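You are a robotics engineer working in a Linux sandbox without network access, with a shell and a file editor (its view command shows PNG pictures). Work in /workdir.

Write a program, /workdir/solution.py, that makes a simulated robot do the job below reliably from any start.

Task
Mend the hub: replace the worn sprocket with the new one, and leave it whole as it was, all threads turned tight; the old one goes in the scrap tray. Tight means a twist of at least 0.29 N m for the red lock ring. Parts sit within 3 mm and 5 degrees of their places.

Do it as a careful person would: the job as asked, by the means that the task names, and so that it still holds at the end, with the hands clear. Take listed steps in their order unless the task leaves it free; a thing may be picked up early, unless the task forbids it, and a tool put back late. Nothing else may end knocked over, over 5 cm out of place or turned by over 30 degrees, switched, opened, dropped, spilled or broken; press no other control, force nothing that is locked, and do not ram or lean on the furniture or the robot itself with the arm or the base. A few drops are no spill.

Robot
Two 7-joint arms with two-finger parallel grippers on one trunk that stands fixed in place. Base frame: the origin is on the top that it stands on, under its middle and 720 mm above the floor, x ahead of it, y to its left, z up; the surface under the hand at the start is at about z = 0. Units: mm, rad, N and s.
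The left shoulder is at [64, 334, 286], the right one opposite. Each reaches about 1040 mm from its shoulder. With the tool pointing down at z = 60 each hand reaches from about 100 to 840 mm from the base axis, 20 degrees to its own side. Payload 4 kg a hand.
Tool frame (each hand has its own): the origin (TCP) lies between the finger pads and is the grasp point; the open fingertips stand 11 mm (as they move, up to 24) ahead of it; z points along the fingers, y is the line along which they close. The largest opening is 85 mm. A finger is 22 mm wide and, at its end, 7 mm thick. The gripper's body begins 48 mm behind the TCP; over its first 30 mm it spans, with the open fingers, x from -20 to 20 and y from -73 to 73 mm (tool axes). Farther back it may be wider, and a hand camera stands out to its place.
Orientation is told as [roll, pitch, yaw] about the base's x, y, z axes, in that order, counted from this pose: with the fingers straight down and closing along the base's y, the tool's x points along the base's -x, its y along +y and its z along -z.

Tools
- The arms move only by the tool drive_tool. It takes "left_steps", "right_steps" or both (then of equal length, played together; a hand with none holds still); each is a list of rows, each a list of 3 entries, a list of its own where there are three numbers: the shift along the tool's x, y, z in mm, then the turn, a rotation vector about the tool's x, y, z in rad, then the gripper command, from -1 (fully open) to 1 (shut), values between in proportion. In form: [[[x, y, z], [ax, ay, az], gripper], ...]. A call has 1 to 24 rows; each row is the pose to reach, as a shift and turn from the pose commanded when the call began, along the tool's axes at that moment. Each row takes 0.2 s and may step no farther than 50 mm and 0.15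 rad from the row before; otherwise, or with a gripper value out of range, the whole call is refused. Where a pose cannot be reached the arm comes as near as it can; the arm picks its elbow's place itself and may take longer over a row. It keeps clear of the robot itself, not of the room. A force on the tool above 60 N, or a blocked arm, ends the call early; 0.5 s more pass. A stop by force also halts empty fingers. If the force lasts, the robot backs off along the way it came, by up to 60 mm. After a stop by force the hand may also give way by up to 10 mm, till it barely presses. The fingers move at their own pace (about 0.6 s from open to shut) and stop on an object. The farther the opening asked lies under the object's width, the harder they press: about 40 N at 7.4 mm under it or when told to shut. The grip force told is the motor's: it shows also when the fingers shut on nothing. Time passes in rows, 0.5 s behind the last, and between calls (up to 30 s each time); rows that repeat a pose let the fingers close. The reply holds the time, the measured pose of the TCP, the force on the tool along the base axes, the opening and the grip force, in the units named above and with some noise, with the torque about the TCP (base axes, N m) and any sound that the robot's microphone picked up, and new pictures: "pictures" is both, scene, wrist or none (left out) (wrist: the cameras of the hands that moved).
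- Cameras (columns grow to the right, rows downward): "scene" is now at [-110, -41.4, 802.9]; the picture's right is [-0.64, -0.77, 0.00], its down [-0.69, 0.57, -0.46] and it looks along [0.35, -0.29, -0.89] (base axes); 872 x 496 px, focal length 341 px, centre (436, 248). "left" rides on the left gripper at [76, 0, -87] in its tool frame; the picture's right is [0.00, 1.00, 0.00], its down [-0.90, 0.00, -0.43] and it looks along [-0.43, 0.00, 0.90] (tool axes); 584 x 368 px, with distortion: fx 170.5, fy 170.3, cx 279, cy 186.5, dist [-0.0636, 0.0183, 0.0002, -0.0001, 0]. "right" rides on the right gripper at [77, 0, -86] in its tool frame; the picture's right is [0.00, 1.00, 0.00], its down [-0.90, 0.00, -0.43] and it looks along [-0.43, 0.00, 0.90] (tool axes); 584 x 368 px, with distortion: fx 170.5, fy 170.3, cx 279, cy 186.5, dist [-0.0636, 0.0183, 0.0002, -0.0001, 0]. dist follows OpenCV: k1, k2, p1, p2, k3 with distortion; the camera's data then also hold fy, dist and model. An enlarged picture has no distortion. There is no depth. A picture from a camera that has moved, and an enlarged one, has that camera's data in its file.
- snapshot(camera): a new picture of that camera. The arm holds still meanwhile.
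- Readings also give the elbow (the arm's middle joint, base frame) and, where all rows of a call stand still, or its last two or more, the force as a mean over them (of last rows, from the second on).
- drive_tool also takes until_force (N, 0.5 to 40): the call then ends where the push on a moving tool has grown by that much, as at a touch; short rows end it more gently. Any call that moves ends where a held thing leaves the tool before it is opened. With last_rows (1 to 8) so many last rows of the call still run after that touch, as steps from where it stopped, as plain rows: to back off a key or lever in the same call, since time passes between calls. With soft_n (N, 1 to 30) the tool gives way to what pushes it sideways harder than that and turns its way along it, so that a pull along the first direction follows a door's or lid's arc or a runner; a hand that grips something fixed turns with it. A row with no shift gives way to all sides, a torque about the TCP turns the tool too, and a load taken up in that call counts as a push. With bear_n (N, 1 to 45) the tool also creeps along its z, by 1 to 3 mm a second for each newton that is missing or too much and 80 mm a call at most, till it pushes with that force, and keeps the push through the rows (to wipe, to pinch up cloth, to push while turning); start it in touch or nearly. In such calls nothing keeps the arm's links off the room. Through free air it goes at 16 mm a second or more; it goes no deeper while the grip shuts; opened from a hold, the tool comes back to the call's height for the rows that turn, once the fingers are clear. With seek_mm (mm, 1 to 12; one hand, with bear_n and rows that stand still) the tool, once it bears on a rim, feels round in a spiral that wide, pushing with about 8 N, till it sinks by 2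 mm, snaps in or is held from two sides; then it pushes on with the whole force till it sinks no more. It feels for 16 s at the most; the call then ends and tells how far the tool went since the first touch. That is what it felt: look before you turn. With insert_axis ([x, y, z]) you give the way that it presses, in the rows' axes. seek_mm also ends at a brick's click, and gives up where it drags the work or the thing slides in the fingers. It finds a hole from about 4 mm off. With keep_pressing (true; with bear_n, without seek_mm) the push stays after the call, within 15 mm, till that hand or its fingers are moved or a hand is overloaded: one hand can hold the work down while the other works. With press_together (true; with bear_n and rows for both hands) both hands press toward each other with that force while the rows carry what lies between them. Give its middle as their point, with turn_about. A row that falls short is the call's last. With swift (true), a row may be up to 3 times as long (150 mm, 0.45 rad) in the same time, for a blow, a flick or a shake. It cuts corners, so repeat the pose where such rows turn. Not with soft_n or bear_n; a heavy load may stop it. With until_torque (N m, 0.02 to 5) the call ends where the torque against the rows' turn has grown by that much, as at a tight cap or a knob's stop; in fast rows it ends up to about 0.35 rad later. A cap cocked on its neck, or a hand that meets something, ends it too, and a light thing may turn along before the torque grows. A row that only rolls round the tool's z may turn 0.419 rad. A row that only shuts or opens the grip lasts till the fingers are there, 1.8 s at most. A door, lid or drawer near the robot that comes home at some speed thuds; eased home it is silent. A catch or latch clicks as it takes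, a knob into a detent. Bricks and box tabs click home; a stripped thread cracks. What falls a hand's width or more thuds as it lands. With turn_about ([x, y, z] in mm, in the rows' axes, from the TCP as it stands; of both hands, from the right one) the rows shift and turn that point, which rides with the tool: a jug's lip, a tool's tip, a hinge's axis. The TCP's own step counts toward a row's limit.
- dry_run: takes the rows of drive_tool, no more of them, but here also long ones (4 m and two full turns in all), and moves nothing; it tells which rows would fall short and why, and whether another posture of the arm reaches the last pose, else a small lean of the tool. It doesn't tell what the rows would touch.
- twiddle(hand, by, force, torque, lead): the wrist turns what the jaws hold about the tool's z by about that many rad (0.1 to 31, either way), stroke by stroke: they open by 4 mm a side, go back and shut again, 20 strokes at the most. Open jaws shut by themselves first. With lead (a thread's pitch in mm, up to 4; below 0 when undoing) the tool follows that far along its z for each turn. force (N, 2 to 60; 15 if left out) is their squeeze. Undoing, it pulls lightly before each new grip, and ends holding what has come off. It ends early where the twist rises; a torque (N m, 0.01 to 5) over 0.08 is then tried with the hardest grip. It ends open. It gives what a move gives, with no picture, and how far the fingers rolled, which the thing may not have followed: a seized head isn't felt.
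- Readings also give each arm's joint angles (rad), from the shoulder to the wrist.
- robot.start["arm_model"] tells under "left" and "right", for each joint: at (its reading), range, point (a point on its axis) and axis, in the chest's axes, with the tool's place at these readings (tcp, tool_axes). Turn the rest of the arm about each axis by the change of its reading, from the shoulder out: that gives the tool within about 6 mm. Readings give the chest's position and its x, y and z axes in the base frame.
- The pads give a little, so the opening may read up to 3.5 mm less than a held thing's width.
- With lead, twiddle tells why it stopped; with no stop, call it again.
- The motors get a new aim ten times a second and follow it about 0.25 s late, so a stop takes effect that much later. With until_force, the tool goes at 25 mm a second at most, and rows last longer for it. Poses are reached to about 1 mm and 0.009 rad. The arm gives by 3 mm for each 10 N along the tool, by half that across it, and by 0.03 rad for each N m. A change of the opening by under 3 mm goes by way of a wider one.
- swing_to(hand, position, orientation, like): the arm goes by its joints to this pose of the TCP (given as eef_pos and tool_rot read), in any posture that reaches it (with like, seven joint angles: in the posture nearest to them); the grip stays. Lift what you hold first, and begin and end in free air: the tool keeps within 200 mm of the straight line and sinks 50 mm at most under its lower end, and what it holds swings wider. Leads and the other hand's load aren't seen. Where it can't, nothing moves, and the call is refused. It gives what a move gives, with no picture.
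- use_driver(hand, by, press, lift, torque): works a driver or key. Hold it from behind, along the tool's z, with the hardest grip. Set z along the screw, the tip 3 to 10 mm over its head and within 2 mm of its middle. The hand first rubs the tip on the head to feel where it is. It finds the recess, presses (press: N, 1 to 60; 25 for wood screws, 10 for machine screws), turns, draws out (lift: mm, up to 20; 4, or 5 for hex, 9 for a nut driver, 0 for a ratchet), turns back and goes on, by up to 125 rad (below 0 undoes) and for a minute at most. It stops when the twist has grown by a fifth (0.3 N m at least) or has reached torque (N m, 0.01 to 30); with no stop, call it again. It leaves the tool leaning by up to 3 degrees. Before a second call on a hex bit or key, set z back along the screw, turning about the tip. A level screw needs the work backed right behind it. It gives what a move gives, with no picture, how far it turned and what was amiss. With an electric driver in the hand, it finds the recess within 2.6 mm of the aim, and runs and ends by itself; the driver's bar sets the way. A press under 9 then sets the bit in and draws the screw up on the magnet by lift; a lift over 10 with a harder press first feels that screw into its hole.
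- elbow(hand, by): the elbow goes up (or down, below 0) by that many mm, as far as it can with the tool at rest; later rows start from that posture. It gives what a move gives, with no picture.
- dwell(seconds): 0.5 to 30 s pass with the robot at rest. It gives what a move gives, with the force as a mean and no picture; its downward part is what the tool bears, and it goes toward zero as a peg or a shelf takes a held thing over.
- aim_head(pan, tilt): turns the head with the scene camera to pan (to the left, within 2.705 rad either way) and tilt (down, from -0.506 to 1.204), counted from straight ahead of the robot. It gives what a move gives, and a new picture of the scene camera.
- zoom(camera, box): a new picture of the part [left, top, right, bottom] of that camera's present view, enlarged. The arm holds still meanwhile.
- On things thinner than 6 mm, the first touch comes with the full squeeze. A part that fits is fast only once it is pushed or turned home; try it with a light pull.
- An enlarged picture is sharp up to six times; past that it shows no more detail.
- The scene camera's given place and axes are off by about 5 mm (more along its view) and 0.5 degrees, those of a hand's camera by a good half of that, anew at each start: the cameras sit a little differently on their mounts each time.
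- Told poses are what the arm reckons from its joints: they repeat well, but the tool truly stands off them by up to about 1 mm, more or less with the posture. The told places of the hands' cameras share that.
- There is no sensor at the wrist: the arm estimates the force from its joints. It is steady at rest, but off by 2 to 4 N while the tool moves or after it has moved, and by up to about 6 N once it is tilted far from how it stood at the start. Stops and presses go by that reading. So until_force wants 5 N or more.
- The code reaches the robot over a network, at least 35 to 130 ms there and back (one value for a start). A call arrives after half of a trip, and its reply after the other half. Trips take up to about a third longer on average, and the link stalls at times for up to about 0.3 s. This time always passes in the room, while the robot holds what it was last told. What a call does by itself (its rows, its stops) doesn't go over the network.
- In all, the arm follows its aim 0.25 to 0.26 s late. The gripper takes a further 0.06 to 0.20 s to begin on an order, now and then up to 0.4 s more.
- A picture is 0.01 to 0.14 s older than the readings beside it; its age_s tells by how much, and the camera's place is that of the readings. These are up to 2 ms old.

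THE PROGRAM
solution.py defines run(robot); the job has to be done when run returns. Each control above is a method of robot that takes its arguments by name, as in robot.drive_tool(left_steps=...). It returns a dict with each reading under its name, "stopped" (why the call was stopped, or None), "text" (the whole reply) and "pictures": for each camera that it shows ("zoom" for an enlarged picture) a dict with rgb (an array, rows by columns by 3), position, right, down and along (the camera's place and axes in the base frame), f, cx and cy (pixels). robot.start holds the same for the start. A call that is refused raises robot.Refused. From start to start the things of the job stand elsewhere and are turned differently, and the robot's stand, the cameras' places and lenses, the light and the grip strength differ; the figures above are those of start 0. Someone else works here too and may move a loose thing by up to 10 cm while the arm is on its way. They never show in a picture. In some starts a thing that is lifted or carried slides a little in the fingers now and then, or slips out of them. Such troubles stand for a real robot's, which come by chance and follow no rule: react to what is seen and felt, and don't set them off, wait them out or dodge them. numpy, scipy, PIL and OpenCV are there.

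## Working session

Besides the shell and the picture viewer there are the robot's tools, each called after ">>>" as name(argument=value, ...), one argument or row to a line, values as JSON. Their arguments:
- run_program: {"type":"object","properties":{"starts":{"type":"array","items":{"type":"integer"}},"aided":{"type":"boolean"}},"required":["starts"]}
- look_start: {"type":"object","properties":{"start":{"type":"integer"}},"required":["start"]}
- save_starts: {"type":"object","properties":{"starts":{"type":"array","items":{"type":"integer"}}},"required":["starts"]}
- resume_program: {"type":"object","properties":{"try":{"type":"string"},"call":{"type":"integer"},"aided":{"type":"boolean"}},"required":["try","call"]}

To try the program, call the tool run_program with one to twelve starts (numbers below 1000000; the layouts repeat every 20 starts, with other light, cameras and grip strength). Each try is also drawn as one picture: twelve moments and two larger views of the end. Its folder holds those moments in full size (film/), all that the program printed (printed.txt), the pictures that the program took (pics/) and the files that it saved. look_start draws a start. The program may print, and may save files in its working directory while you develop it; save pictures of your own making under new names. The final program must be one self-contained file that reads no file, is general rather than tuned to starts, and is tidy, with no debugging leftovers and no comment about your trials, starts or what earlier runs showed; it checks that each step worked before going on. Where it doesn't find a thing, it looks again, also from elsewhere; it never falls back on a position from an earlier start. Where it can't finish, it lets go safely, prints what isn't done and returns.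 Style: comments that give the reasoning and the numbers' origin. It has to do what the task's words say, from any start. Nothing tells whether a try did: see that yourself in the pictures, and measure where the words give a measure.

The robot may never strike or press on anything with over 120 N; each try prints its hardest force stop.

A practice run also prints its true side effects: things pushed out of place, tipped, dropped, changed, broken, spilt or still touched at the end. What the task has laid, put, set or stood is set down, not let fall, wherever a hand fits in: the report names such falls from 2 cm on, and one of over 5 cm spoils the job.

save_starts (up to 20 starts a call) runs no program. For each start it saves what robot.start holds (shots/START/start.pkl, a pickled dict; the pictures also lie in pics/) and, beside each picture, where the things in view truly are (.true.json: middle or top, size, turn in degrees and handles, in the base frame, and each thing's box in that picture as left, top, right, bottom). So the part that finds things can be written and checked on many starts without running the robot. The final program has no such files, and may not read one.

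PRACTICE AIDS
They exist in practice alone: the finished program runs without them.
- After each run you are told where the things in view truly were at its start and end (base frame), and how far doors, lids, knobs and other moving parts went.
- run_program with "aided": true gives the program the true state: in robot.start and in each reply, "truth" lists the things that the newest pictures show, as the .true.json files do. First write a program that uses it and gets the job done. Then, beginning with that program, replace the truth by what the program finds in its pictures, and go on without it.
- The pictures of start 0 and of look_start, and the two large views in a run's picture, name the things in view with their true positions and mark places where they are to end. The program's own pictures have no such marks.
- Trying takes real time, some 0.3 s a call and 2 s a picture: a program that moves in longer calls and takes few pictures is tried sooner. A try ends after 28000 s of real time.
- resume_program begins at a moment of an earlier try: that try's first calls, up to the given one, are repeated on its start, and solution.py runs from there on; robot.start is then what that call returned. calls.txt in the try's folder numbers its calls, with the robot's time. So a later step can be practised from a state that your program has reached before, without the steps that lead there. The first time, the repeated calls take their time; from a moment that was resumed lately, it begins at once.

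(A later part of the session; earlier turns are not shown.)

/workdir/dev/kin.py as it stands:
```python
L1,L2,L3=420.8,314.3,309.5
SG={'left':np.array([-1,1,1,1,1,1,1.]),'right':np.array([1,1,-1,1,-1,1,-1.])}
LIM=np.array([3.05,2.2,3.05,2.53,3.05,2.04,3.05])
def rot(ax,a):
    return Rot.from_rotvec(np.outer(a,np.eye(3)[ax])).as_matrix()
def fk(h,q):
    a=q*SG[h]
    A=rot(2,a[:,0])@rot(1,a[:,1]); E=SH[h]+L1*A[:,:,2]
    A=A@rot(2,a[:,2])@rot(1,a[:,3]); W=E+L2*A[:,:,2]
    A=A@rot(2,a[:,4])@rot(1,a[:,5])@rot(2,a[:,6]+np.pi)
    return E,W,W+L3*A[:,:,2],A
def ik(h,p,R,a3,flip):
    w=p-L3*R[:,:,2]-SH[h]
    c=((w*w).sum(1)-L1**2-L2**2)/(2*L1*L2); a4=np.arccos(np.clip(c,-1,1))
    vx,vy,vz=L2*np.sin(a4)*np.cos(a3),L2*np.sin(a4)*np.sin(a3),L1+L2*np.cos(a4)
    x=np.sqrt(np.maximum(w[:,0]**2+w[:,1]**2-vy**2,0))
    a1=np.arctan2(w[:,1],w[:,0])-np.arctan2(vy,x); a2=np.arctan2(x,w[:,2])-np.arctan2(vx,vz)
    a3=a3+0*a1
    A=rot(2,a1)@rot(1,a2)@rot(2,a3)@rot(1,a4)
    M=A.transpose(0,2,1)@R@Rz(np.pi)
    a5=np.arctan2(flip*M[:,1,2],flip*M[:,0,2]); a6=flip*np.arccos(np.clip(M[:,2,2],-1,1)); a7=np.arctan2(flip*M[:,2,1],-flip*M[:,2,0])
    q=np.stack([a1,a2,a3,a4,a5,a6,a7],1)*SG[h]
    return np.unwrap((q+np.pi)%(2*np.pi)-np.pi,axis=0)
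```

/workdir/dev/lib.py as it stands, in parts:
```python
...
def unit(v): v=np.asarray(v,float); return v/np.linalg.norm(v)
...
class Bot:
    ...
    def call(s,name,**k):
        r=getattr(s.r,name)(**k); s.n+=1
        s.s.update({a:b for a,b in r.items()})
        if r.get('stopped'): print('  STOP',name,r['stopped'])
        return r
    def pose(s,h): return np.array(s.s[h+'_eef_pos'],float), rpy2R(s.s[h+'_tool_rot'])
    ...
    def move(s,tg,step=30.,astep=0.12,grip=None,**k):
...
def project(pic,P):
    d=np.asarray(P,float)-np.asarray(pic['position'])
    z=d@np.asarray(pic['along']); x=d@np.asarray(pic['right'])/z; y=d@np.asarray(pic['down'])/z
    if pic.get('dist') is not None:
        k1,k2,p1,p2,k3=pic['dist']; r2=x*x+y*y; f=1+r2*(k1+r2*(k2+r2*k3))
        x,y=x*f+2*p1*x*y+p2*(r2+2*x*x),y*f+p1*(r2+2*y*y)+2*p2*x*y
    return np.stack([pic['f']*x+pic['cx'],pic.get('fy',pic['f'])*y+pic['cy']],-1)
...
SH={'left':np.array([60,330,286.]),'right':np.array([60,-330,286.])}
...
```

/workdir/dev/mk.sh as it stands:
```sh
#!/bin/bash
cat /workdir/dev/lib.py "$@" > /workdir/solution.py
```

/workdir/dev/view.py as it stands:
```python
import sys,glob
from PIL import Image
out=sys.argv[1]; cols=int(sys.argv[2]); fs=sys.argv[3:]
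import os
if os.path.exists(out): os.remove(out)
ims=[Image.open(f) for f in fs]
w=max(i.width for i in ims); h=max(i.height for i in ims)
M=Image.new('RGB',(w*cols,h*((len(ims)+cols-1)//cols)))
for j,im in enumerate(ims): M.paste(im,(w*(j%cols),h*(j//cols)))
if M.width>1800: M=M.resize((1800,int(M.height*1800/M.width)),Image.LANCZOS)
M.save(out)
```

View /tmp/a.png

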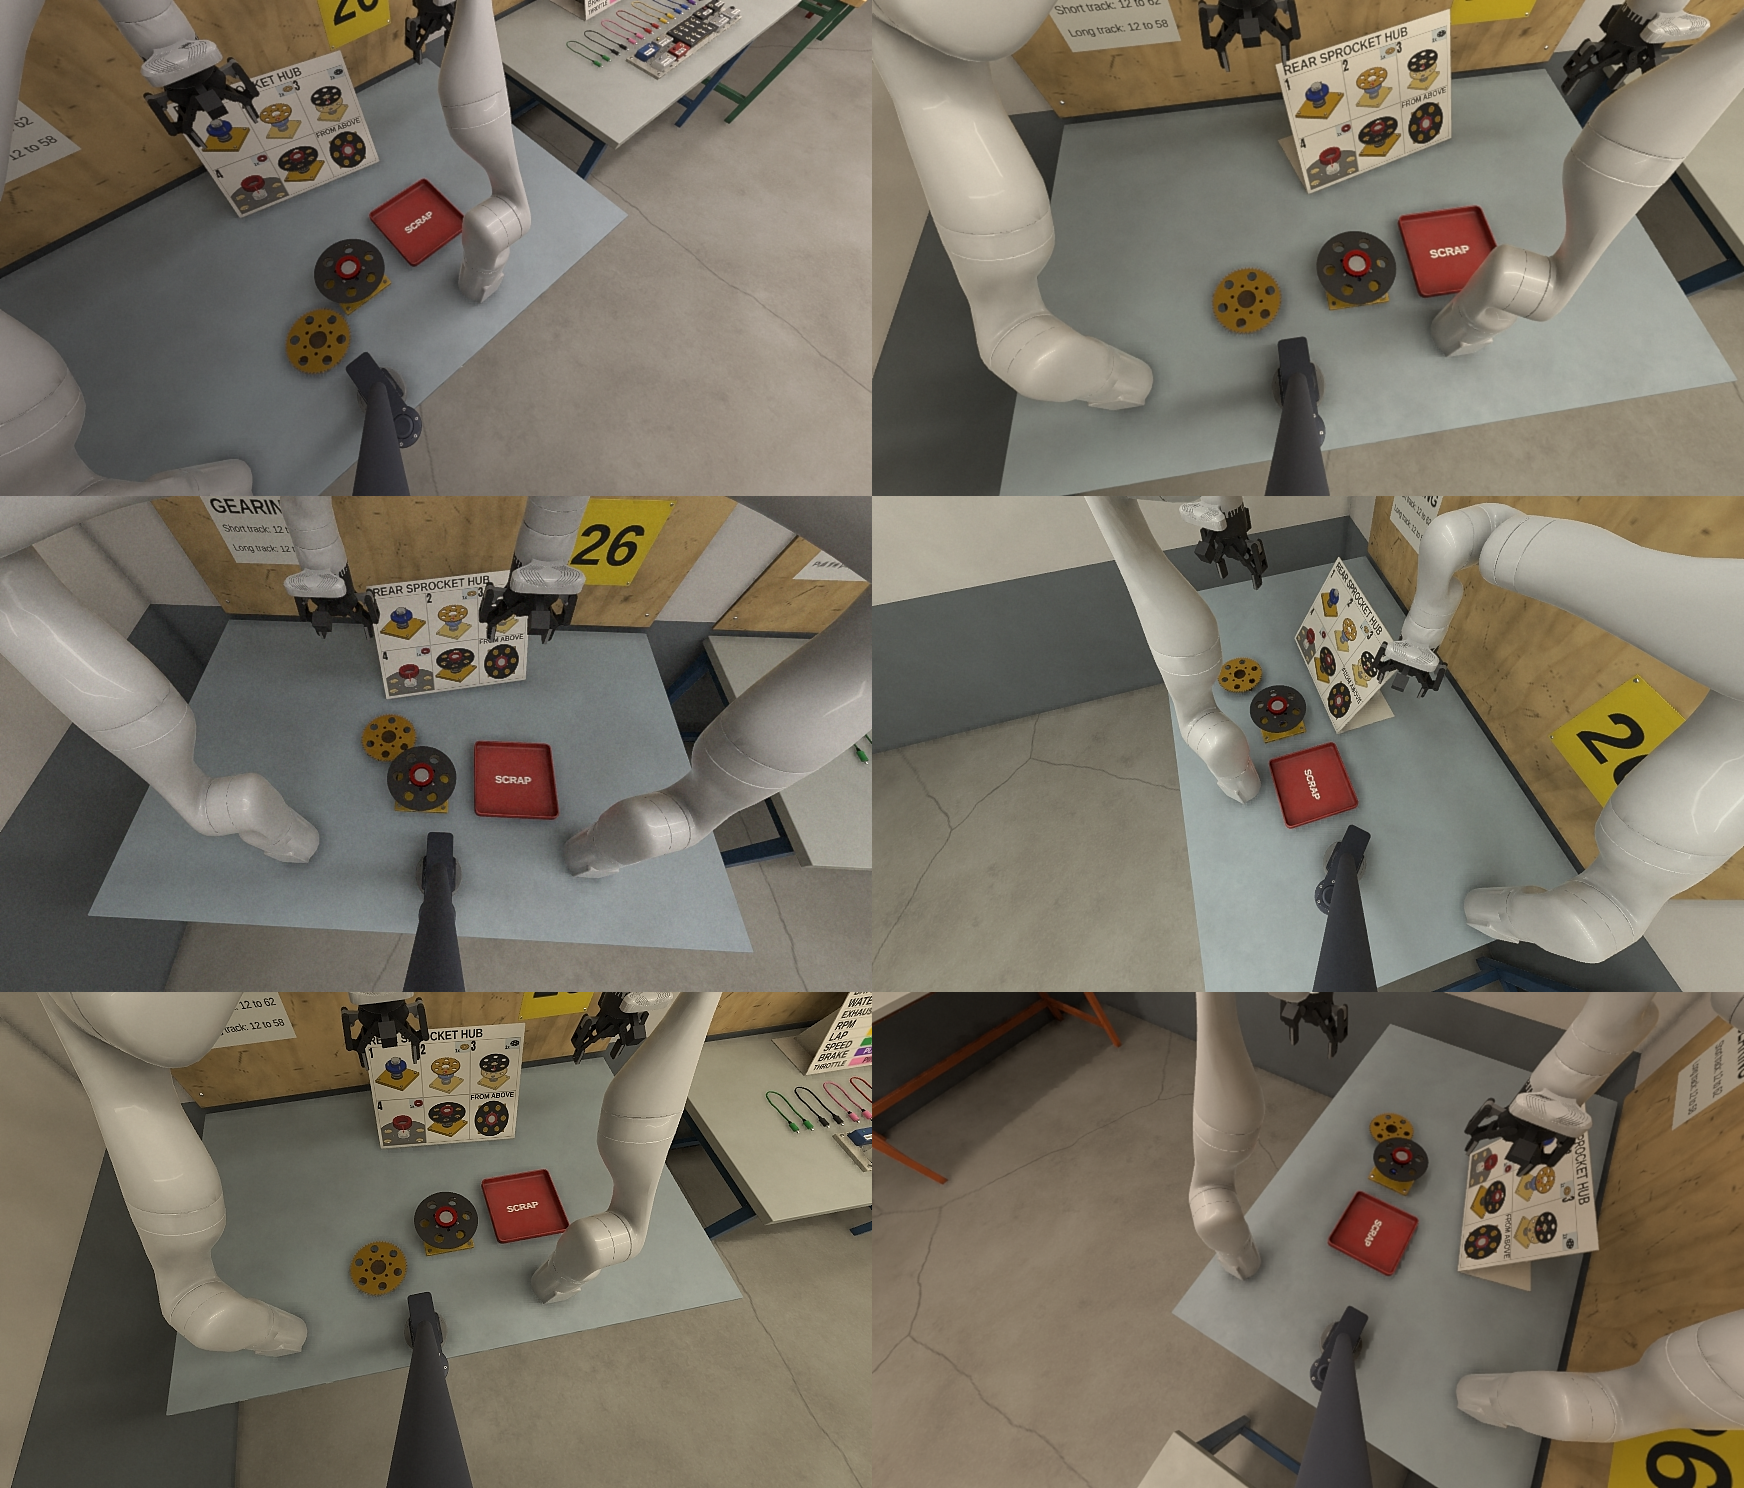

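```bash
cd /workdir; for s in 1 7; do echo == $s; grep -A200 'on thread' runs/009_start$s/log.txt | cut -c1-170 | paste - - | cut -c1-220 | tail -22; done; echo; grep -E 'pull|STOP' runs/009_start16/log.txt | cut -c1-200 | head -12; ls runs/009_start16; cat runs/009_start16/printed.txt | head -20
```

```text
== 1
in #222 t=271.1 left [599.3, 139.4, 98.6] [0.0, 0.002, 0.6] F [-1.9, 0.1, -0.2] T [-0.37, 0.23, 0.05] w 54.9 14.2	      red lock ring [600.0, 140.0, 84.0] -8.0 0
gripped #229 t=282.3 left [599.8, 140.4, 98.1] [0.003, 0.0, -1.274] F [-0.1, 1.0, 1.1] T [-0.27, 0.11, 0.06] w 55.6 6.9	in #230 t=286.5 left [600.2, 139.9, 97.7] [0.0, -0.005, 0.605] F [0.3, -0.4, 0.0] T [-0.29, 0.22, 0.
      red lock ring [600.0, 140.0, 83.0] 110.0 0	gripped #237 t=295.9 left [599.8, 140.6, 97.7] [0.0, 0.0, -1.276] F [0.9, 0.1, 0.6] T [-0.19, 0.15, -0.02] w 56.0 7.0
in #238 t=300.2 left [600.3, 140.2, 96.9] [0.002, -0.003, 0.608] F [-0.5, 0.9, 0.6] T [-0.3, 0.14, -0.03] w 54.0 2.8	      red lock ring [600.0, 140.0, 82.0] -130.0 0
gripped #245 t=309.3 left [599.6, 141.0, 95.7] [0.003, 0.005, -1.287] F [-0.5, 2.7, 0.7] T [-0.23, 0.03, -0.19] w 56.0 6.8	in #246 t=313.4 left [600.8, 140.4, 95.6] [0.001, -0.005, 0.599] F [1.6, 0.5, 1.0] T [-0.4, 0.08,
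      red lock ring [600.0, 140.0, 81.0] -11.0 0	gripped #253 t=322.4 left [600.1, 139.8, 96.4] [-0.003, 0.0, -1.279] F [1.1, 2.5, -0.7] T [-0.51, 0.22, -0.09] w 56.0 6.8
in #254 t=326.8 left [599.9, 139.8, 95.5] [-0.002, 0.002, 0.6] F [0.6, -0.8, 1.0] T [-0.03, 0.23, -0.09] w 54.0 3.3	      red lock ring [600.0, 140.0, 80.0] 110.0 0
gripped #261 t=336.1 left [599.8, 140.3, 93.6] [-0.004, 0.0, -1.276] F [1.6, 0.0, 0.1] T [-0.18, 0.39, 0.01] w 56.0 7.2	in #262 t=340.4 left [601.4, 140.9, 93.6] [-0.002, -0.003, 0.604] F [2.5, 0.2, 0.0] T [-0.18, 0.21, 
      red lock ring [600.0, 140.0, 79.0] -123.0 0	gripped #269 t=349.5 left [599.9, 140.0, 93.2] [-0.005, 0.005, -1.272] F [-0.9, 2.2, 0.3] T [-0.5, 0.32, 0.06] w 55.2 4.1
  STOP drive_tool stopped in row 7 (left hand): the torque grew by the amount asked; the commanded pose is now the measured one	in #270 t=353.2 left [600.2, 139.8, 91.1] [0.002, -0.002, 3.07] F [0.3, 1.6, -1.0] T [-0.31,
      red lock ring [600.0, 140.0, 79.0] -131.0 0	dwell #272 t=355.0 left [600.3, 139.8, 91.1] [0.0, -0.003, 3.07] F [1.1, 1.7, -1.1] T [-0.31, 0.08, -0.21] w 55.6 5.0
open #274 t=357.6 left [600.3, 139.7, 91.1] [0.0, -0.003, 3.07] F [0.0, 1.0, 0.2] T [-0.35, 0.11, -0.1] w 66.0 0.1	regrip #277 t=362.2 left [600.3, 139.9, 91.1] [0.0, -0.005, -2.709] F [1.6, 0.8, 0.5] T [-0.35, 0.23, 0.0
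tighten #278 t=363.1 left [600.3, 139.9, 91.1] [0.0, -0.005, -2.709] F [1.8, 0.9, 0.7] T [-0.28, 0.15, 0.14] w 55.6 22.5	      red lock ring [600.0, 140.0, 79.0] -131.0 0
tighten #280 t=364.1 left [600.3, 139.9, 91.1] [0.0, -0.005, -2.711] F [1.8, -0.2, 0.8] T [-0.08, 0.2, 0.35] w 55.6 22.5	      red lock ring [600.0, 140.0, 79.0] -131.0 0
tighten #282 t=365.0 left [600.2, 139.9, 91.0] [0.0, -0.004, -2.719] F [1.2, -0.1, 0.5] T [-0.17, 0.12, 0.59] w 55.6 22.7	      red lock ring [600.0, 140.0, 79.0] -132.0 0
tighten #284 t=366.0 left [600.3, 139.9, 91.0] [0.0, -0.003, -2.728] F [1.2, -0.4, 0.9] T [-0.21, 0.02, 0.72] w 55.6 22.1	      red lock ring [600.0, 140.0, 79.0] -132.0 0
tighten #286 t=367.0 left [600.3, 139.9, 91.0] [0.0, -0.004, -2.737] F [1.1, 0.0, 0.8] T [-0.17, 0.22, 0.58] w 55.6 22.1	      red lock ring [600.0, 140.0, 79.0] -133.0 0
tighten #288 t=368.0 left [600.3, 139.9, 91.0] [0.0, -0.003, -2.751] F [0.9, 0.3, 1.1] T [-0.29, 0.37, 0.71] w 55.6 22.3	      red lock ring [600.0, 140.0, 79.0] -133.0 0
tighten #290 t=368.9 left [600.3, 139.9, 91.0] [0.0, -0.004, -2.758] F [1.1, 0.2, 0.1] T [-0.37, 0.15, 0.62] w 55.6 22.2	      red lock ring [600.0, 140.0, 79.0] -134.0 0
tighten #292 t=369.9 left [600.3, 139.9, 91.0] [0.0, -0.004, -2.763] F [0.6, 0.9, 0.6] T [-0.47, 0.36, 0.73] w 55.6 22.7	      red lock ring [600.0, 140.0, 79.0] -134.0 0
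tighten #294 t=370.9 left [600.3, 139.9, 91.0] [0.0, -0.004, -2.775] F [0.9, 0.6, 0.3] T [-0.21, 0.18, 0.77] w 55.6 22.7	      red lock ring [600.0, 140.0, 79.0] -135.0 0
tighten #296 t=371.9 left [600.3, 139.9, 91.0] [0.0, -0.003, -2.786] F [0.5, 0.9, 0.1] T [-0.39, 0.15, 0.87] w 55.6 22.2	      red lock ring [600.0, 140.0, 79.0] -135.0 0
== 7
      red lock ring [500.0, 90.0, 83.0] 100.0 0	gripped #231 t=268.0 left [499.8, 90.3, 97.3] [-0.002, -0.003, -1.447] F [-0.3, 0.1, 1.9] T [0.1, 0.29, -0.2] w 56.0 8.8
in #232 t=272.0 left [500.2, 90.0, 97.0] [0.0, 0.002, 0.442] F [-1.7, -1.2, 0.0] T [0.18, 0.05, -0.14] w 53.9 3.7	      red lock ring [500.0, 90.0, 82.0] -140.0 0
gripped #239 t=280.2 left [500.0, 89.9, 96.9] [-0.004, 0.002, -1.447] F [-0.9, -0.4, 1.2] T [0.15, 0.2, -0.17] w 56.0 9.3	in #240 t=284.3 left [500.7, 90.4, 96.1] [0.005, 0.004, 0.44] F [-0.1, -0.2, 1.4] T [0.11, 0.21, -
      red lock ring [500.0, 90.0, 81.0] -20.0 0	gripped #247 t=292.8 left [499.9, 90.8, 94.4] [-0.007, 0.0, -1.447] F [0.4, 0.2, -0.3] T [0.05, 0.0, -0.29] w 56.0 8.3
in #248 t=296.8 left [500.3, 90.0, 92.7] [0.004, -0.004, 0.431] F [1.2, -3.8, -0.1] T [0.2, 0.27, -0.25] w 53.9 3.2	      red lock ring [500.0, 90.0, 80.0] 100.0 0
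gripped #255 t=305.2 left [500.2, 89.5, 95.3] [-0.003, -0.004, -1.433] F [-1.6, 0.0, 0.7] T [0.17, 0.26, -0.15] w 56.0 8.9	in #256 t=309.2 left [500.7, 90.4, 94.4] [-0.003, -0.002, 0.447] F [-1.9, 1.0, -0.1] T [0.24, -0.
      red lock ring [500.0, 90.0, 79.0] -128.0 0	gripped #263 t=317.6 left [499.6, 90.4, 93.6] [0.002, 0.003, -1.443] F [-1.7, 0.6, -0.4] T [0.0, 0.34, -0.18] w 53.9 5.2
  STOP drive_tool stopped in row 3 (left hand): the held thing left the tool; the commanded pose is now the measured one	in #264 t=318.8 left [500.7, 91.9, 91.1] [0.004, 0.012, -1.974] F [-0.1, -0.9, -0.7] T [0.22, 0.08,
      red lock ring [500.0, 90.0, 79.0] -130.0 0	dwell #266 t=320.4 left [500.6, 91.9, 91.1] [0.004, 0.01, -1.97] F [-0.8, -0.2, 0.2] T [0.06, 0.08, -0.24] w 54.5 4.0
open #268 t=323.4 left [500.9, 91.9, 90.9] [0.004, 0.011, -1.967] F [1.5, 2.7, -0.1] T [-0.15, 0.32, -0.07] w 66.4 0.0	regrip #271 t=328.0 left [499.6, 91.6, 91.0] [-0.002, 0.009, -1.471] F [-5.5, -0.7, 2.4] T [0.07, 0.4
tighten #272 t=328.7 left [499.6, 91.6, 91.0] [-0.002, 0.009, -1.471] F [-5.0, -0.4, 2.7] T [-0.07, 0.82, -0.27] w 54.5 36.0	      red lock ring [500.0, 90.0, 79.0] -130.0 0
tighten #274 t=329.5 left [499.6, 91.6, 91.0] [-0.002, 0.007, -1.475] F [-5.1, 0.4, 3.6] T [-0.37, 0.82, -0.23] w 54.5 35.2	      red lock ring [500.0, 90.0, 79.0] -130.0 0
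tighten #276 t=330.3 left [499.6, 91.6, 91.0] [-0.002, 0.007, -1.48] F [-1.9, 0.5, 0.6] T [-0.3, 1.16, 0.13] w 53.9 35.5	      red lock ring [500.0, 90.0, 79.0] -131.0 0
tighten #278 t=331.1 left [499.7, 91.6, 91.0] [-0.002, 0.005, -1.487] F [-2.9, -0.1, -0.1] T [-0.05, 0.8, 0.15] w 53.9 35.1	      red lock ring [500.0, 90.0, 79.0] -131.0 0
tighten #280 t=331.9 left [499.7, 91.7, 91.0] [-0.002, 0.005, -1.499] F [-6.6, -0.7, -0.2] T [0.26, -0.78, 0.49] w 53.9 35.9	      red lock ring [500.0, 90.0, 79.0] -131.0 0
tighten #282 t=332.6 left [499.7, 91.7, 91.0] [-0.001, 0.005, -1.505] F [-3.4, -1.6, 1.5] T [0.02, 1.08, 0.2] w 53.9 35.7	      red lock ring [500.0, 90.0, 79.0] -132.0 0
tighten #284 t=333.4 left [499.7, 91.7, 91.0] [-0.002, 0.005, -1.517] F [-3.6, -1.2, -0.4] T [-0.04, 0.84, 0.21] w 53.9 34.9	      red lock ring [500.0, 90.0, 79.0] -132.0 0
tighten #286 t=334.2 left [499.7, 91.7, 91.0] [-0.002, 0.005, -1.525] F [-7.5, -0.5, 1.9] T [0.04, -0.51, 0.58] w 53.9 35.1	      red lock ring [500.0, 90.0, 79.0] -132.0 0
tighten #288 t=335.0 left [499.8, 91.7, 91.0] [-0.001, 0.005, -1.536] F [-5.1, 1.3, -0.8] T [-0.25, -0.29, 0.57] w 53.9 35.7	      red lock ring [500.0, 90.0, 79.0] -133.0 0
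tighten #290 t=335.8 left [499.8, 91.7, 91.0] [-0.002, 0.005, -1.545] F [-5.3, -1.9, 2.1] T [0.29, 0.94, 0.41] w 53.9 35.4	      red lock ring [500.0, 90.0, 79.0] -133.0 0
tighten #292 t=336.6 left [499.8, 91.7, 91.0] [-0.002, 0.007, -1.553] F [-8.0, 0.1, 0.9] T [0.06, -0.82, 0.66] w 53.9 35.6	      red lock ring [500.0, 90.0, 79.0] -134.0 0
tighten #294 t=337.3 left [499.8, 91.7, 91.0] [-0.002, 0.007, -1.562] F [-4.1, 1.2, -1.6] T [-0.32, -0.07, 0.54] w 53.9 35.4	      red lock ring [500.0, 90.0, 79.0] -134.0 0

pull #42 t=77.9 left [599.0, 89.5, 98.3] [0.0, -0.003, -1.359] F [-3.1, -1.0, -5.0] T [-0.26, 0.02, -0.09] w 54.0 12.8
pull #49 t=92.3 left [599.3, 89.3, 101.1] [0.002, 0.003, -1.358] F [-0.2, -2.3, -2.0] T [-0.17, 0.05, -0.11] w 56.0 21.9
pull #58 t=108.1 left [599.3, 89.2, 103.3] [-0.005, 0.0, -1.365] F [1.7, 1.0, 0.7] T [-0.21, 0.21, 0.04] w 55.3 18.8
  STOP drive_tool stopped in row 4 (left hand): the held thing left the tool; the commanded pose is now the measured one
pull #67 t=122.0 left [598.9, 90.9, 99.2] [0.009, 0.005, 1.782] F [1.1, 4.2, -6.9] T [-0.32, -0.01, -0.1] w 56.0 21.8
  STOP drive_tool stopped in row 10 (left hand): the held thing left the tool; the commanded pose is now the measured one
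  STOP drive_tool stopped in row 8 (left hand): the force on the tool changed by as much as was asked; the commanded pose now lies on the row's line, as far along as the tool got
  STOP drive_tool stopped in row 13 (left hand): the held thing left the tool; the commanded pose is now the measured one
  STOP drive_tool stopped in row 8 (left hand): the force on the tool changed by as much as was asked; the commanded pose now lies on the row's line, as far along as the tool got
  STOP drive_tool stopped in row 4 (left hand): the force on the tool changed by as much as was asked; the commanded pose now lies on the row's line, as far along as the tool got
  STOP drive_tool stopped in row 8 (left hand): the arm was blocked (hand on something outside); the commanded pose is now the measured one
  STOP drive_tool stopped in row 2 (left hand): the force on the tool passed its limit at 77 N (the readings are from after the stop); the commanded pose is now the measured one
calls.txt
film
film.png
log.txt
pics
printed.txt
solution.py
```

```bash
cd /workdir; python dev/view.py /tmp/a.png 2 runs/008_start5/pics/00[234]_scene.png runs/008_start4/pics/002_scene.png runs/008_start6/pics/002_scene.png runs/008_start12/pics/002_scene.png
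```

```text
(no output)
```

View /tmp/a.png

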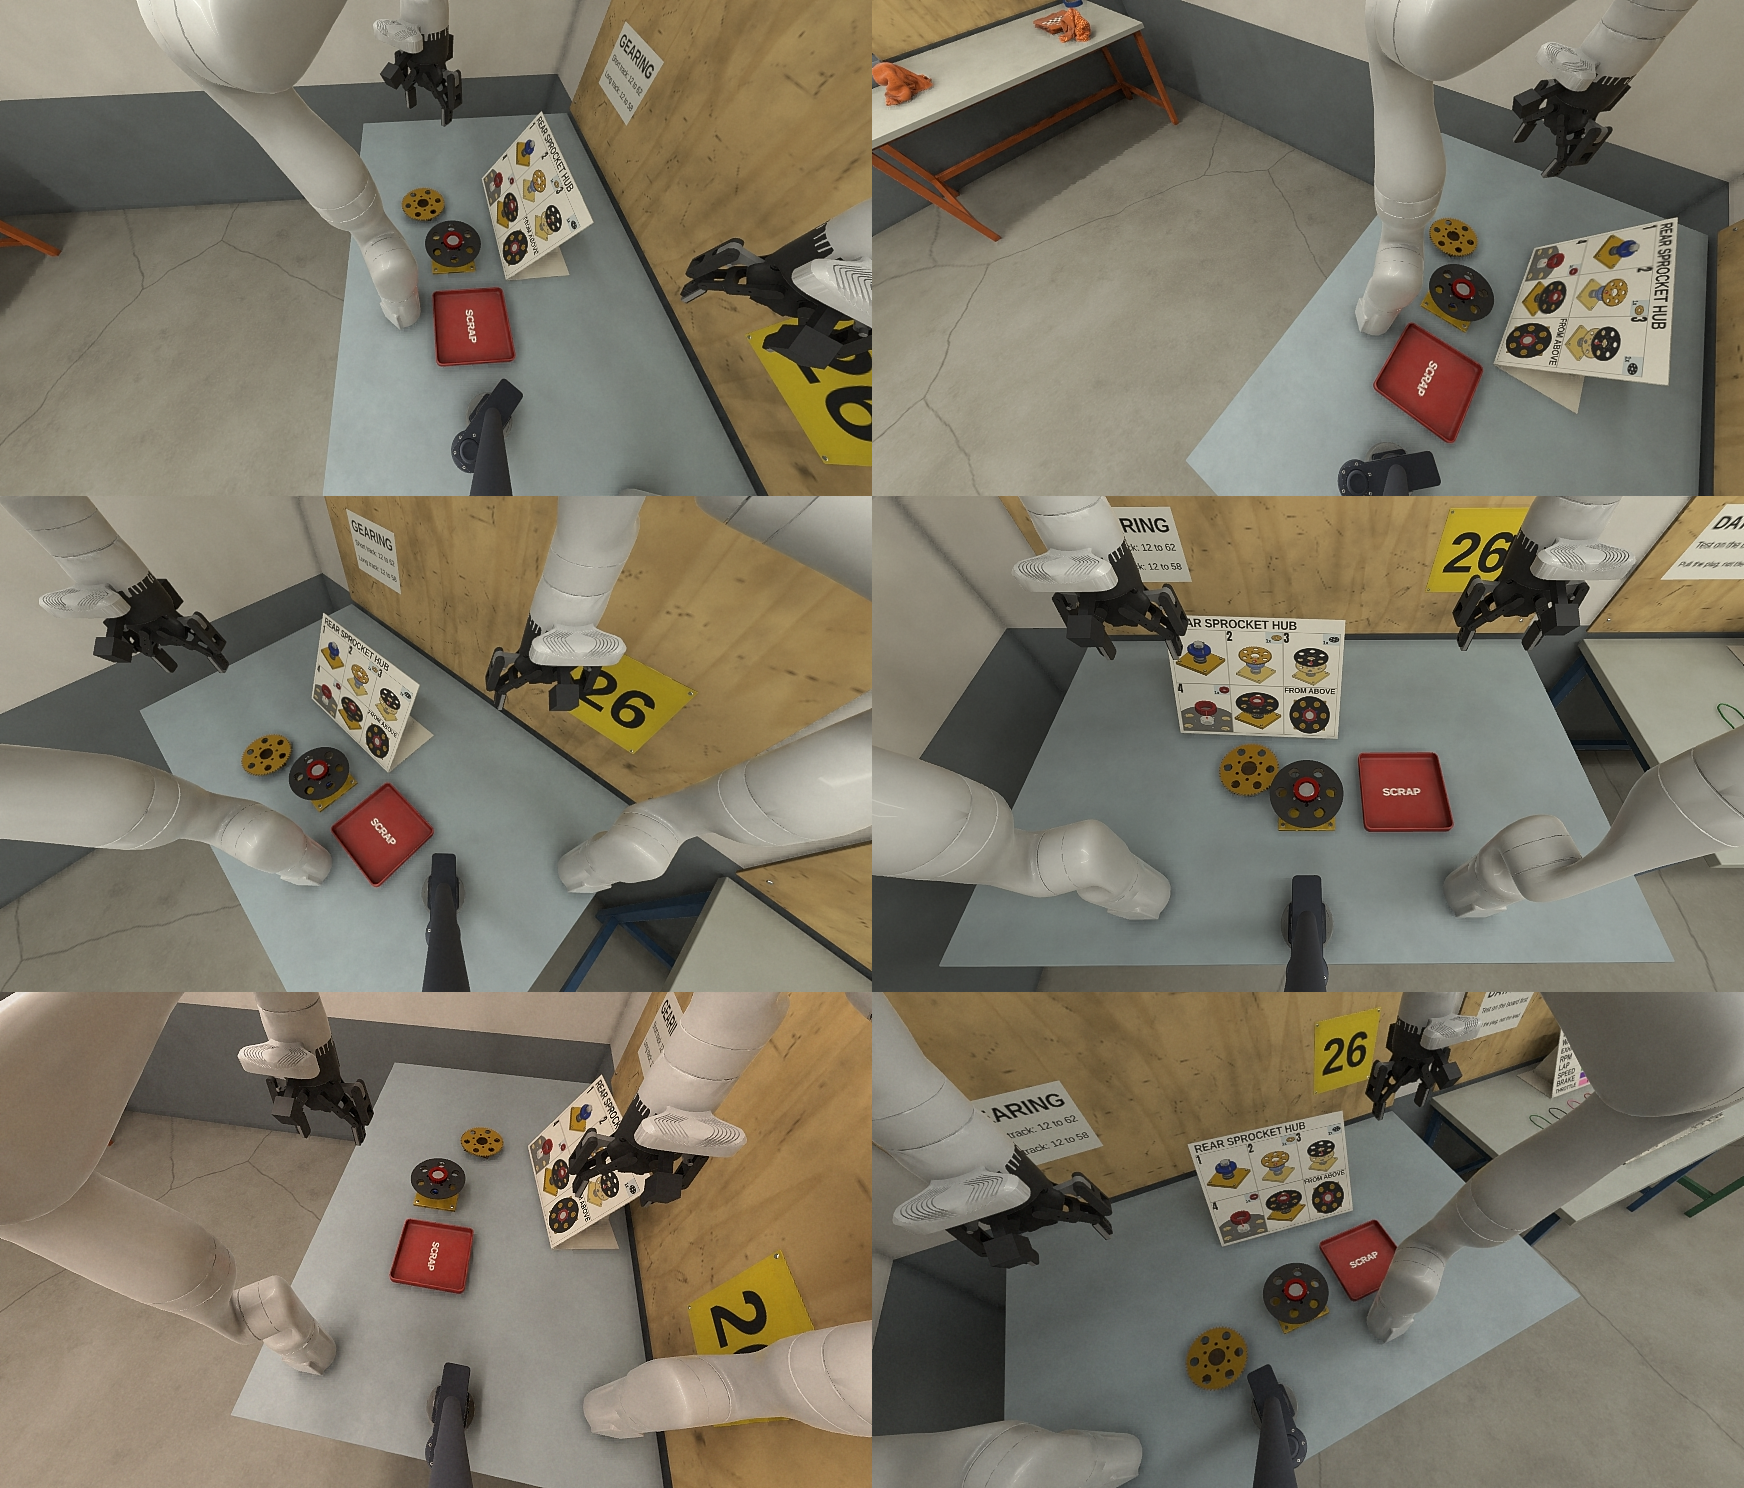

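```bash
cd /workdir/dev; cat > e7.py <<'EOF'
def run(robot):
    b=Bot(robot)
    tg={}
    for k in SH:
        p,R=b.pose(k); v=p-SH[k]; v[2]=0
        q=SH[k]+unit(v)*260; q[2]=480; tg[k]=(q,R)
    b.move(tg,step=50)
    r=b.call('snapshot',camera='scene')
    out={'survey':r,'state':{k:v for k,v in b.s.items() if k!='pictures'},'start':{k:v for k,v in robot.start.items() if k!='pictures'},'zoom':{}}
    T={t['name']:t for t in robot.start['truth'] if 'centre' in t}
    pic=r['pictures']['scene']
    for n in ('black chain guard','new sprocket'):
        if n in T:
            u,v=project(pic,np.array([T[n]['centre']],float))[0]
            out['zoom'][n]=b.call('zoom',camera='scene',box=[float(u-88),float(v-50),float(u+88),float(v+50)])['pictures']['zoom']
    pickle.dump(out,open('survey.pkl','wb'))
EOF
./mk.sh kin.py e7.py
```

```text
(no output)
```

>>> run_program(
  starts=[20,21,22,23,24,25,26,27,28,29],
  aided=true,
)

```text
start 20: the program ran to its end; ended at 3 s after 4 calls; force stops 0; side effects: none; picture: runs/010_start20/film.png
truly, at the start (base frame, mm): new sprocket middle [184.0, 47.0, 21.0], turned -129.0 degrees; black chain guard middle [260.0, -100.0, 67.0], turned -90.0 degrees; red lock ring middle [260.0, -100.0, 79.0], turned -90.0 degrees; worn sprocket middle [260.0, -100.0, 60.0], turned -90.0 degrees; scrap tray top [290.0, -330.0, 4.0], turned -90.0 degrees; leaflet middle [669.0, -184.0, 133.0], turned -101.0 degrees; scrap tray middle [290.0, -330.0, 13.0], turned -90.0 degrees
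truly, at the end (base frame, mm): new sprocket middle [184.0, 47.0, 21.0], turned -129.0 degrees; black chain guard middle [260.0, -100.0, 67.0], turned -90.0 degrees; red lock ring middle [260.0, -100.0, 79.0], turned -90.0 degrees; worn sprocket middle [260.0, -100.0, 60.0], turned -90.0 degrees; scrap tray top [290.0, -330.0, 4.0], turned -90.0 degrees

start 21: the program ran to its end; ended at 3 s after 4 calls; force stops 0; side effects: none; picture: runs/010_start21/film.png
truly, at the start (base frame, mm): new sprocket middle [789.0, 250.0, 21.0], turned -158.0 degrees; black chain guard middle [600.0, 140.0, 67.0], turned 180.0 degrees; red lock ring middle [600.0, 140.0, 79.0], turned 180.0 degrees; worn sprocket middle [600.0, 140.0, 60.0], turned 180.0 degrees; scrap tray top [370.0, 110.0, 4.0], turned 180.0 degrees; leaflet middle [564.0, -268.0, 133.0], turned -169.0 degrees; scrap tray middle [370.0, 110.0, 13.0], turned 180.0 degrees
truly, at the end (base frame, mm): new sprocket middle [789.0, 250.0, 21.0], turned -158.0 degrees; black chain guard middle [600.0, 140.0, 67.0], turned 180.0 degrees; red lock ring middle [600.0, 140.0, 79.0], turned 180.0 degrees; worn sprocket middle [600.0, 140.0, 60.0], turned 180.0 degrees; scrap tray top [370.0, 110.0, 4.0], turned 180.0 degrees

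start 22: the program ran to its end; ended at 3 s after 4 calls; force stops 0; side effects: none; picture: runs/010_start22/film.png
truly, at the start (base frame, mm): new sprocket middle [190.0, 85.0, 21.0], turned -77.0 degrees; black chain guard middle [210.0, -150.0, 67.0], turned -90.0 degrees; red lock ring middle [210.0, -150.0, 79.0], turned -90.0 degrees; worn sprocket middle [210.0, -150.0, 60.0], turned -90.0 degrees; scrap tray top [240.0, -380.0, 4.0], turned -90.0 degrees; leaflet middle [598.0, -260.0, 133.0], turned -74.0 degrees; scrap tray middle [240.0, -380.0, 13.0], turned -90.0 degrees
truly, at the end (base frame, mm): new sprocket middle [190.0, 85.0, 21.0], turned -77.0 degrees; black chain guard middle [210.0, -150.0, 67.0], turned -90.0 degrees; red lock ring middle [210.0, -150.0, 79.0], turned -90.0 degrees; worn sprocket middle [210.0, -150.0, 60.0], turned -90.0 degrees; scrap tray top [240.0, -380.0, 4.0], turned -90.0 degrees

start 23: the program ran to its end; ended at 2 s after 4 calls; force stops 0; side effects: none; picture: runs/010_start23/film.png
truly, at the start (base frame, mm): new sprocket middle [341.0, 149.0, 21.0], turned -63.0 degrees; black chain guard middle [210.0, 50.0, 67.0], turned -90.0 degrees; red lock ring middle [210.0, 50.0, 79.0], turned -90.0 degrees; worn sprocket middle [210.0, 50.0, 60.0], turned -90.0 degrees; scrap tray top [240.0, -180.0, 4.0], turned -90.0 degrees; sprocket rest middle [341.0, 149.0, 10.0], turned -63.0 degrees; leaflet middle [616.0, -10.0, 133.0], turned -77.0 degrees; scrap tray middle [240.0, -180.0, 13.0], turned -90.0 degrees
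truly, at the end (base frame, mm): new sprocket middle [341.0, 149.0, 21.0], turned -63.0 degrees; black chain guard middle [210.0, 50.0, 67.0], turned -90.0 degrees; red lock ring middle [210.0, 50.0, 79.0], turned -90.0 degrees; worn sprocket middle [210.0, 50.0, 60.0], turned -90.0 degrees; scrap tray top [240.0, -180.0, 4.0], turned -90.0 degrees

start 24: the program ran to its end; ended at 2 s after 4 calls; force stops 0; side effects: none; picture: runs/010_start24/film.png
truly, at the start (base frame, mm): new sprocket middle [347.0, 142.0, 21.0], turned -93.0 degrees; black chain guard middle [260.0, 0.0, 67.0], turned -90.0 degrees; red lock ring middle [260.0, 0.0, 79.0], turned -90.0 degrees; worn sprocket middle [260.0, 0.0, 60.0], turned -90.0 degrees; scrap tray top [290.0, -230.0, 4.0], turned -90.0 degrees; leaflet middle [552.0, 122.0, 133.0], turned -93.0 degrees; sprocket rest middle [347.0, 142.0, 10.0], turned -93.0 degrees; scrap tray middle [290.0, -230.0, 13.0], turned -90.0 degrees
truly, at the end (base frame, mm): new sprocket middle [347.0, 142.0, 21.0], turned -93.0 degrees; black chain guard middle [260.0, 0.0, 67.0], turned -90.0 degrees; red lock ring middle [260.0, 0.0, 79.0], turned -90.0 degrees; worn sprocket middle [260.0, 0.0, 60.0], turned -90.0 degrees; scrap tray top [290.0, -230.0, 4.0], turned -90.0 degrees

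start 25: the program ran to its end; ended at 3 s after 4 calls; force stops 0; side effects: none; picture: runs/010_start25/film.png
truly, at the start (base frame, mm): new sprocket middle [374.0, 547.0, 21.0], turned -156.0 degrees; black chain guard middle [290.0, 347.0, 67.0], turned -135.0 degrees; red lock ring middle [290.0, 347.0, 79.0], turned -135.0 degrees; worn sprocket middle [290.0, 347.0, 60.0], turned -135.0 degrees; scrap tray top [148.0, 163.0, 4.0], turned -135.0 degrees; sprocket rest middle [374.0, 547.0, 10.0], turned -156.0 degrees; leaflet middle [539.0, 255.0, 133.0], turned -134.0 degrees; scrap tray middle [148.0, 163.0, 13.0], turned -135.0 degrees
truly, at the end (base frame, mm): new sprocket middle [374.0, 547.0, 21.0], turned -156.0 degrees; black chain guard middle [290.0, 347.0, 67.0], turned -135.0 degrees; red lock ring middle [290.0, 347.0, 79.0], turned -135.0 degrees; worn sprocket middle [290.0, 347.0, 60.0], turned -135.0 degrees; scrap tray top [148.0, 163.0, 4.0], turned -135.0 degrees

start 26: the program ran to its end; ended at 2 s after 4 calls; force stops 0; side effects: none; picture: runs/010_start26/film.png
truly, at the start (base frame, mm): new sprocket middle [842.0, 30.0, 21.0], turned 164.0 degrees; black chain guard middle [600.0, 140.0, 67.0], turned 180.0 degrees; red lock ring middle [600.0, 140.0, 79.0], turned 180.0 degrees; worn sprocket middle [600.0, 140.0, 60.0], turned 180.0 degrees; scrap tray top [370.0, 110.0, 4.0], turned 180.0 degrees; leaflet middle [680.0, -265.0, 133.0], turned -169.0 degrees; scrap tray middle [370.0, 110.0, 13.0], turned 180.0 degrees
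truly, at the end (base frame, mm): new sprocket middle [842.0, 30.0, 21.0], turned 164.0 degrees; black chain guard middle [600.0, 140.0, 67.0], turned 180.0 degrees; red lock ring middle [600.0, 140.0, 79.0], turned 180.0 degrees; worn sprocket middle [600.0, 140.0, 60.0], turned 180.0 degrees; scrap tray top [370.0, 110.0, 4.0], turned 180.0 degrees

start 27: the program ran to its end; ended at 3 s after 4 calls; force stops 0; side effects: none; picture: runs/010_start27/film.png
truly, at the start (base frame, mm): new sprocket middle [729.0, 106.0, 21.0], turned 160.0 degrees; black chain guard middle [500.0, 90.0, 67.0], turned 180.0 degrees; red lock ring middle [500.0, 90.0, 79.0], turned 180.0 degrees; worn sprocket middle [500.0, 90.0, 60.0], turned 180.0 degrees; scrap tray top [270.0, 60.0, 4.0], turned 180.0 degrees; leaflet middle [548.0, -189.0, 133.0], turned -169.0 degrees; scrap tray middle [270.0, 60.0, 13.0], turned 180.0 degrees
truly, at the end (base frame, mm): new sprocket middle [729.0, 106.0, 21.0], turned 160.0 degrees; black chain guard middle [500.0, 90.0, 67.0], turned 180.0 degrees; red lock ring middle [500.0, 90.0, 79.0], turned 180.0 degrees; worn sprocket middle [500.0, 90.0, 60.0], turned 180.0 degrees; scrap tray top [270.0, 60.0, 4.0], turned 180.0 degrees

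start 28: the program ran to its end; ended at 3 s after 4 calls; force stops 0; side effects: none; picture: runs/010_start28/film.png
truly, at the start (base frame, mm): new sprocket middle [182.0, 92.0, 21.0], turned -115.0 degrees; black chain guard middle [260.0, -100.0, 67.0], turned -90.0 degrees; red lock ring middle [260.0, -100.0, 79.0], turned -90.0 degrees; worn sprocket middle [260.0, -100.0, 60.0], turned -90.0 degrees; scrap tray top [290.0, -330.0, 4.0], turned -90.0 degrees; leaflet middle [648.0, -177.0, 133.0], turned -96.0 degrees; scrap tray middle [290.0, -330.0, 13.0], turned -90.0 degrees
truly, at the end (base frame, mm): new sprocket middle [182.0, 92.0, 21.0], turned -115.0 degrees; black chain guard middle [260.0, -100.0, 67.0], turned -90.0 degrees; red lock ring middle [260.0, -100.0, 79.0], turned -90.0 degrees; worn sprocket middle [260.0, -100.0, 60.0], turned -90.0 degrees; scrap tray top [290.0, -330.0, 4.0], turned -90.0 degrees

start 29: the program ran to its end; ended at 2 s after 4 calls; force stops 0; side effects: none; picture: runs/010_start29/film.png
truly, at the start (base frame, mm): new sprocket middle [692.0, 169.0, 21.0], turned -144.0 degrees; black chain guard middle [550.0, 90.0, 67.0], turned 180.0 degrees; red lock ring middle [550.0, 90.0, 79.0], turned 180.0 degrees; worn sprocket middle [550.0, 90.0, 60.0], turned 180.0 degrees; scrap tray top [320.0, 60.0, 4.0], turned 180.0 degrees; scrap tray middle [320.0, 60.0, 13.0], turned 180.0 degrees; leaflet middle [558.0, -237.0, 133.0], turned -167.0 degrees; sprocket rest middle [692.0, 169.0, 10.0], turned -144.0 degrees
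truly, at the end (base frame, mm): new sprocket middle [692.0, 169.0, 21.0], turned -144.0 degrees; black chain guard middle [550.0, 90.0, 67.0], turned 180.0 degrees; red lock ring middle [550.0, 90.0, 79.0], turned 180.0 degrees; worn sprocket middle [550.0, 90.0, 60.0], turned 180.0 degrees; scrap tray top [320.0, 60.0, 4.0], turned 180.0 degrees
```

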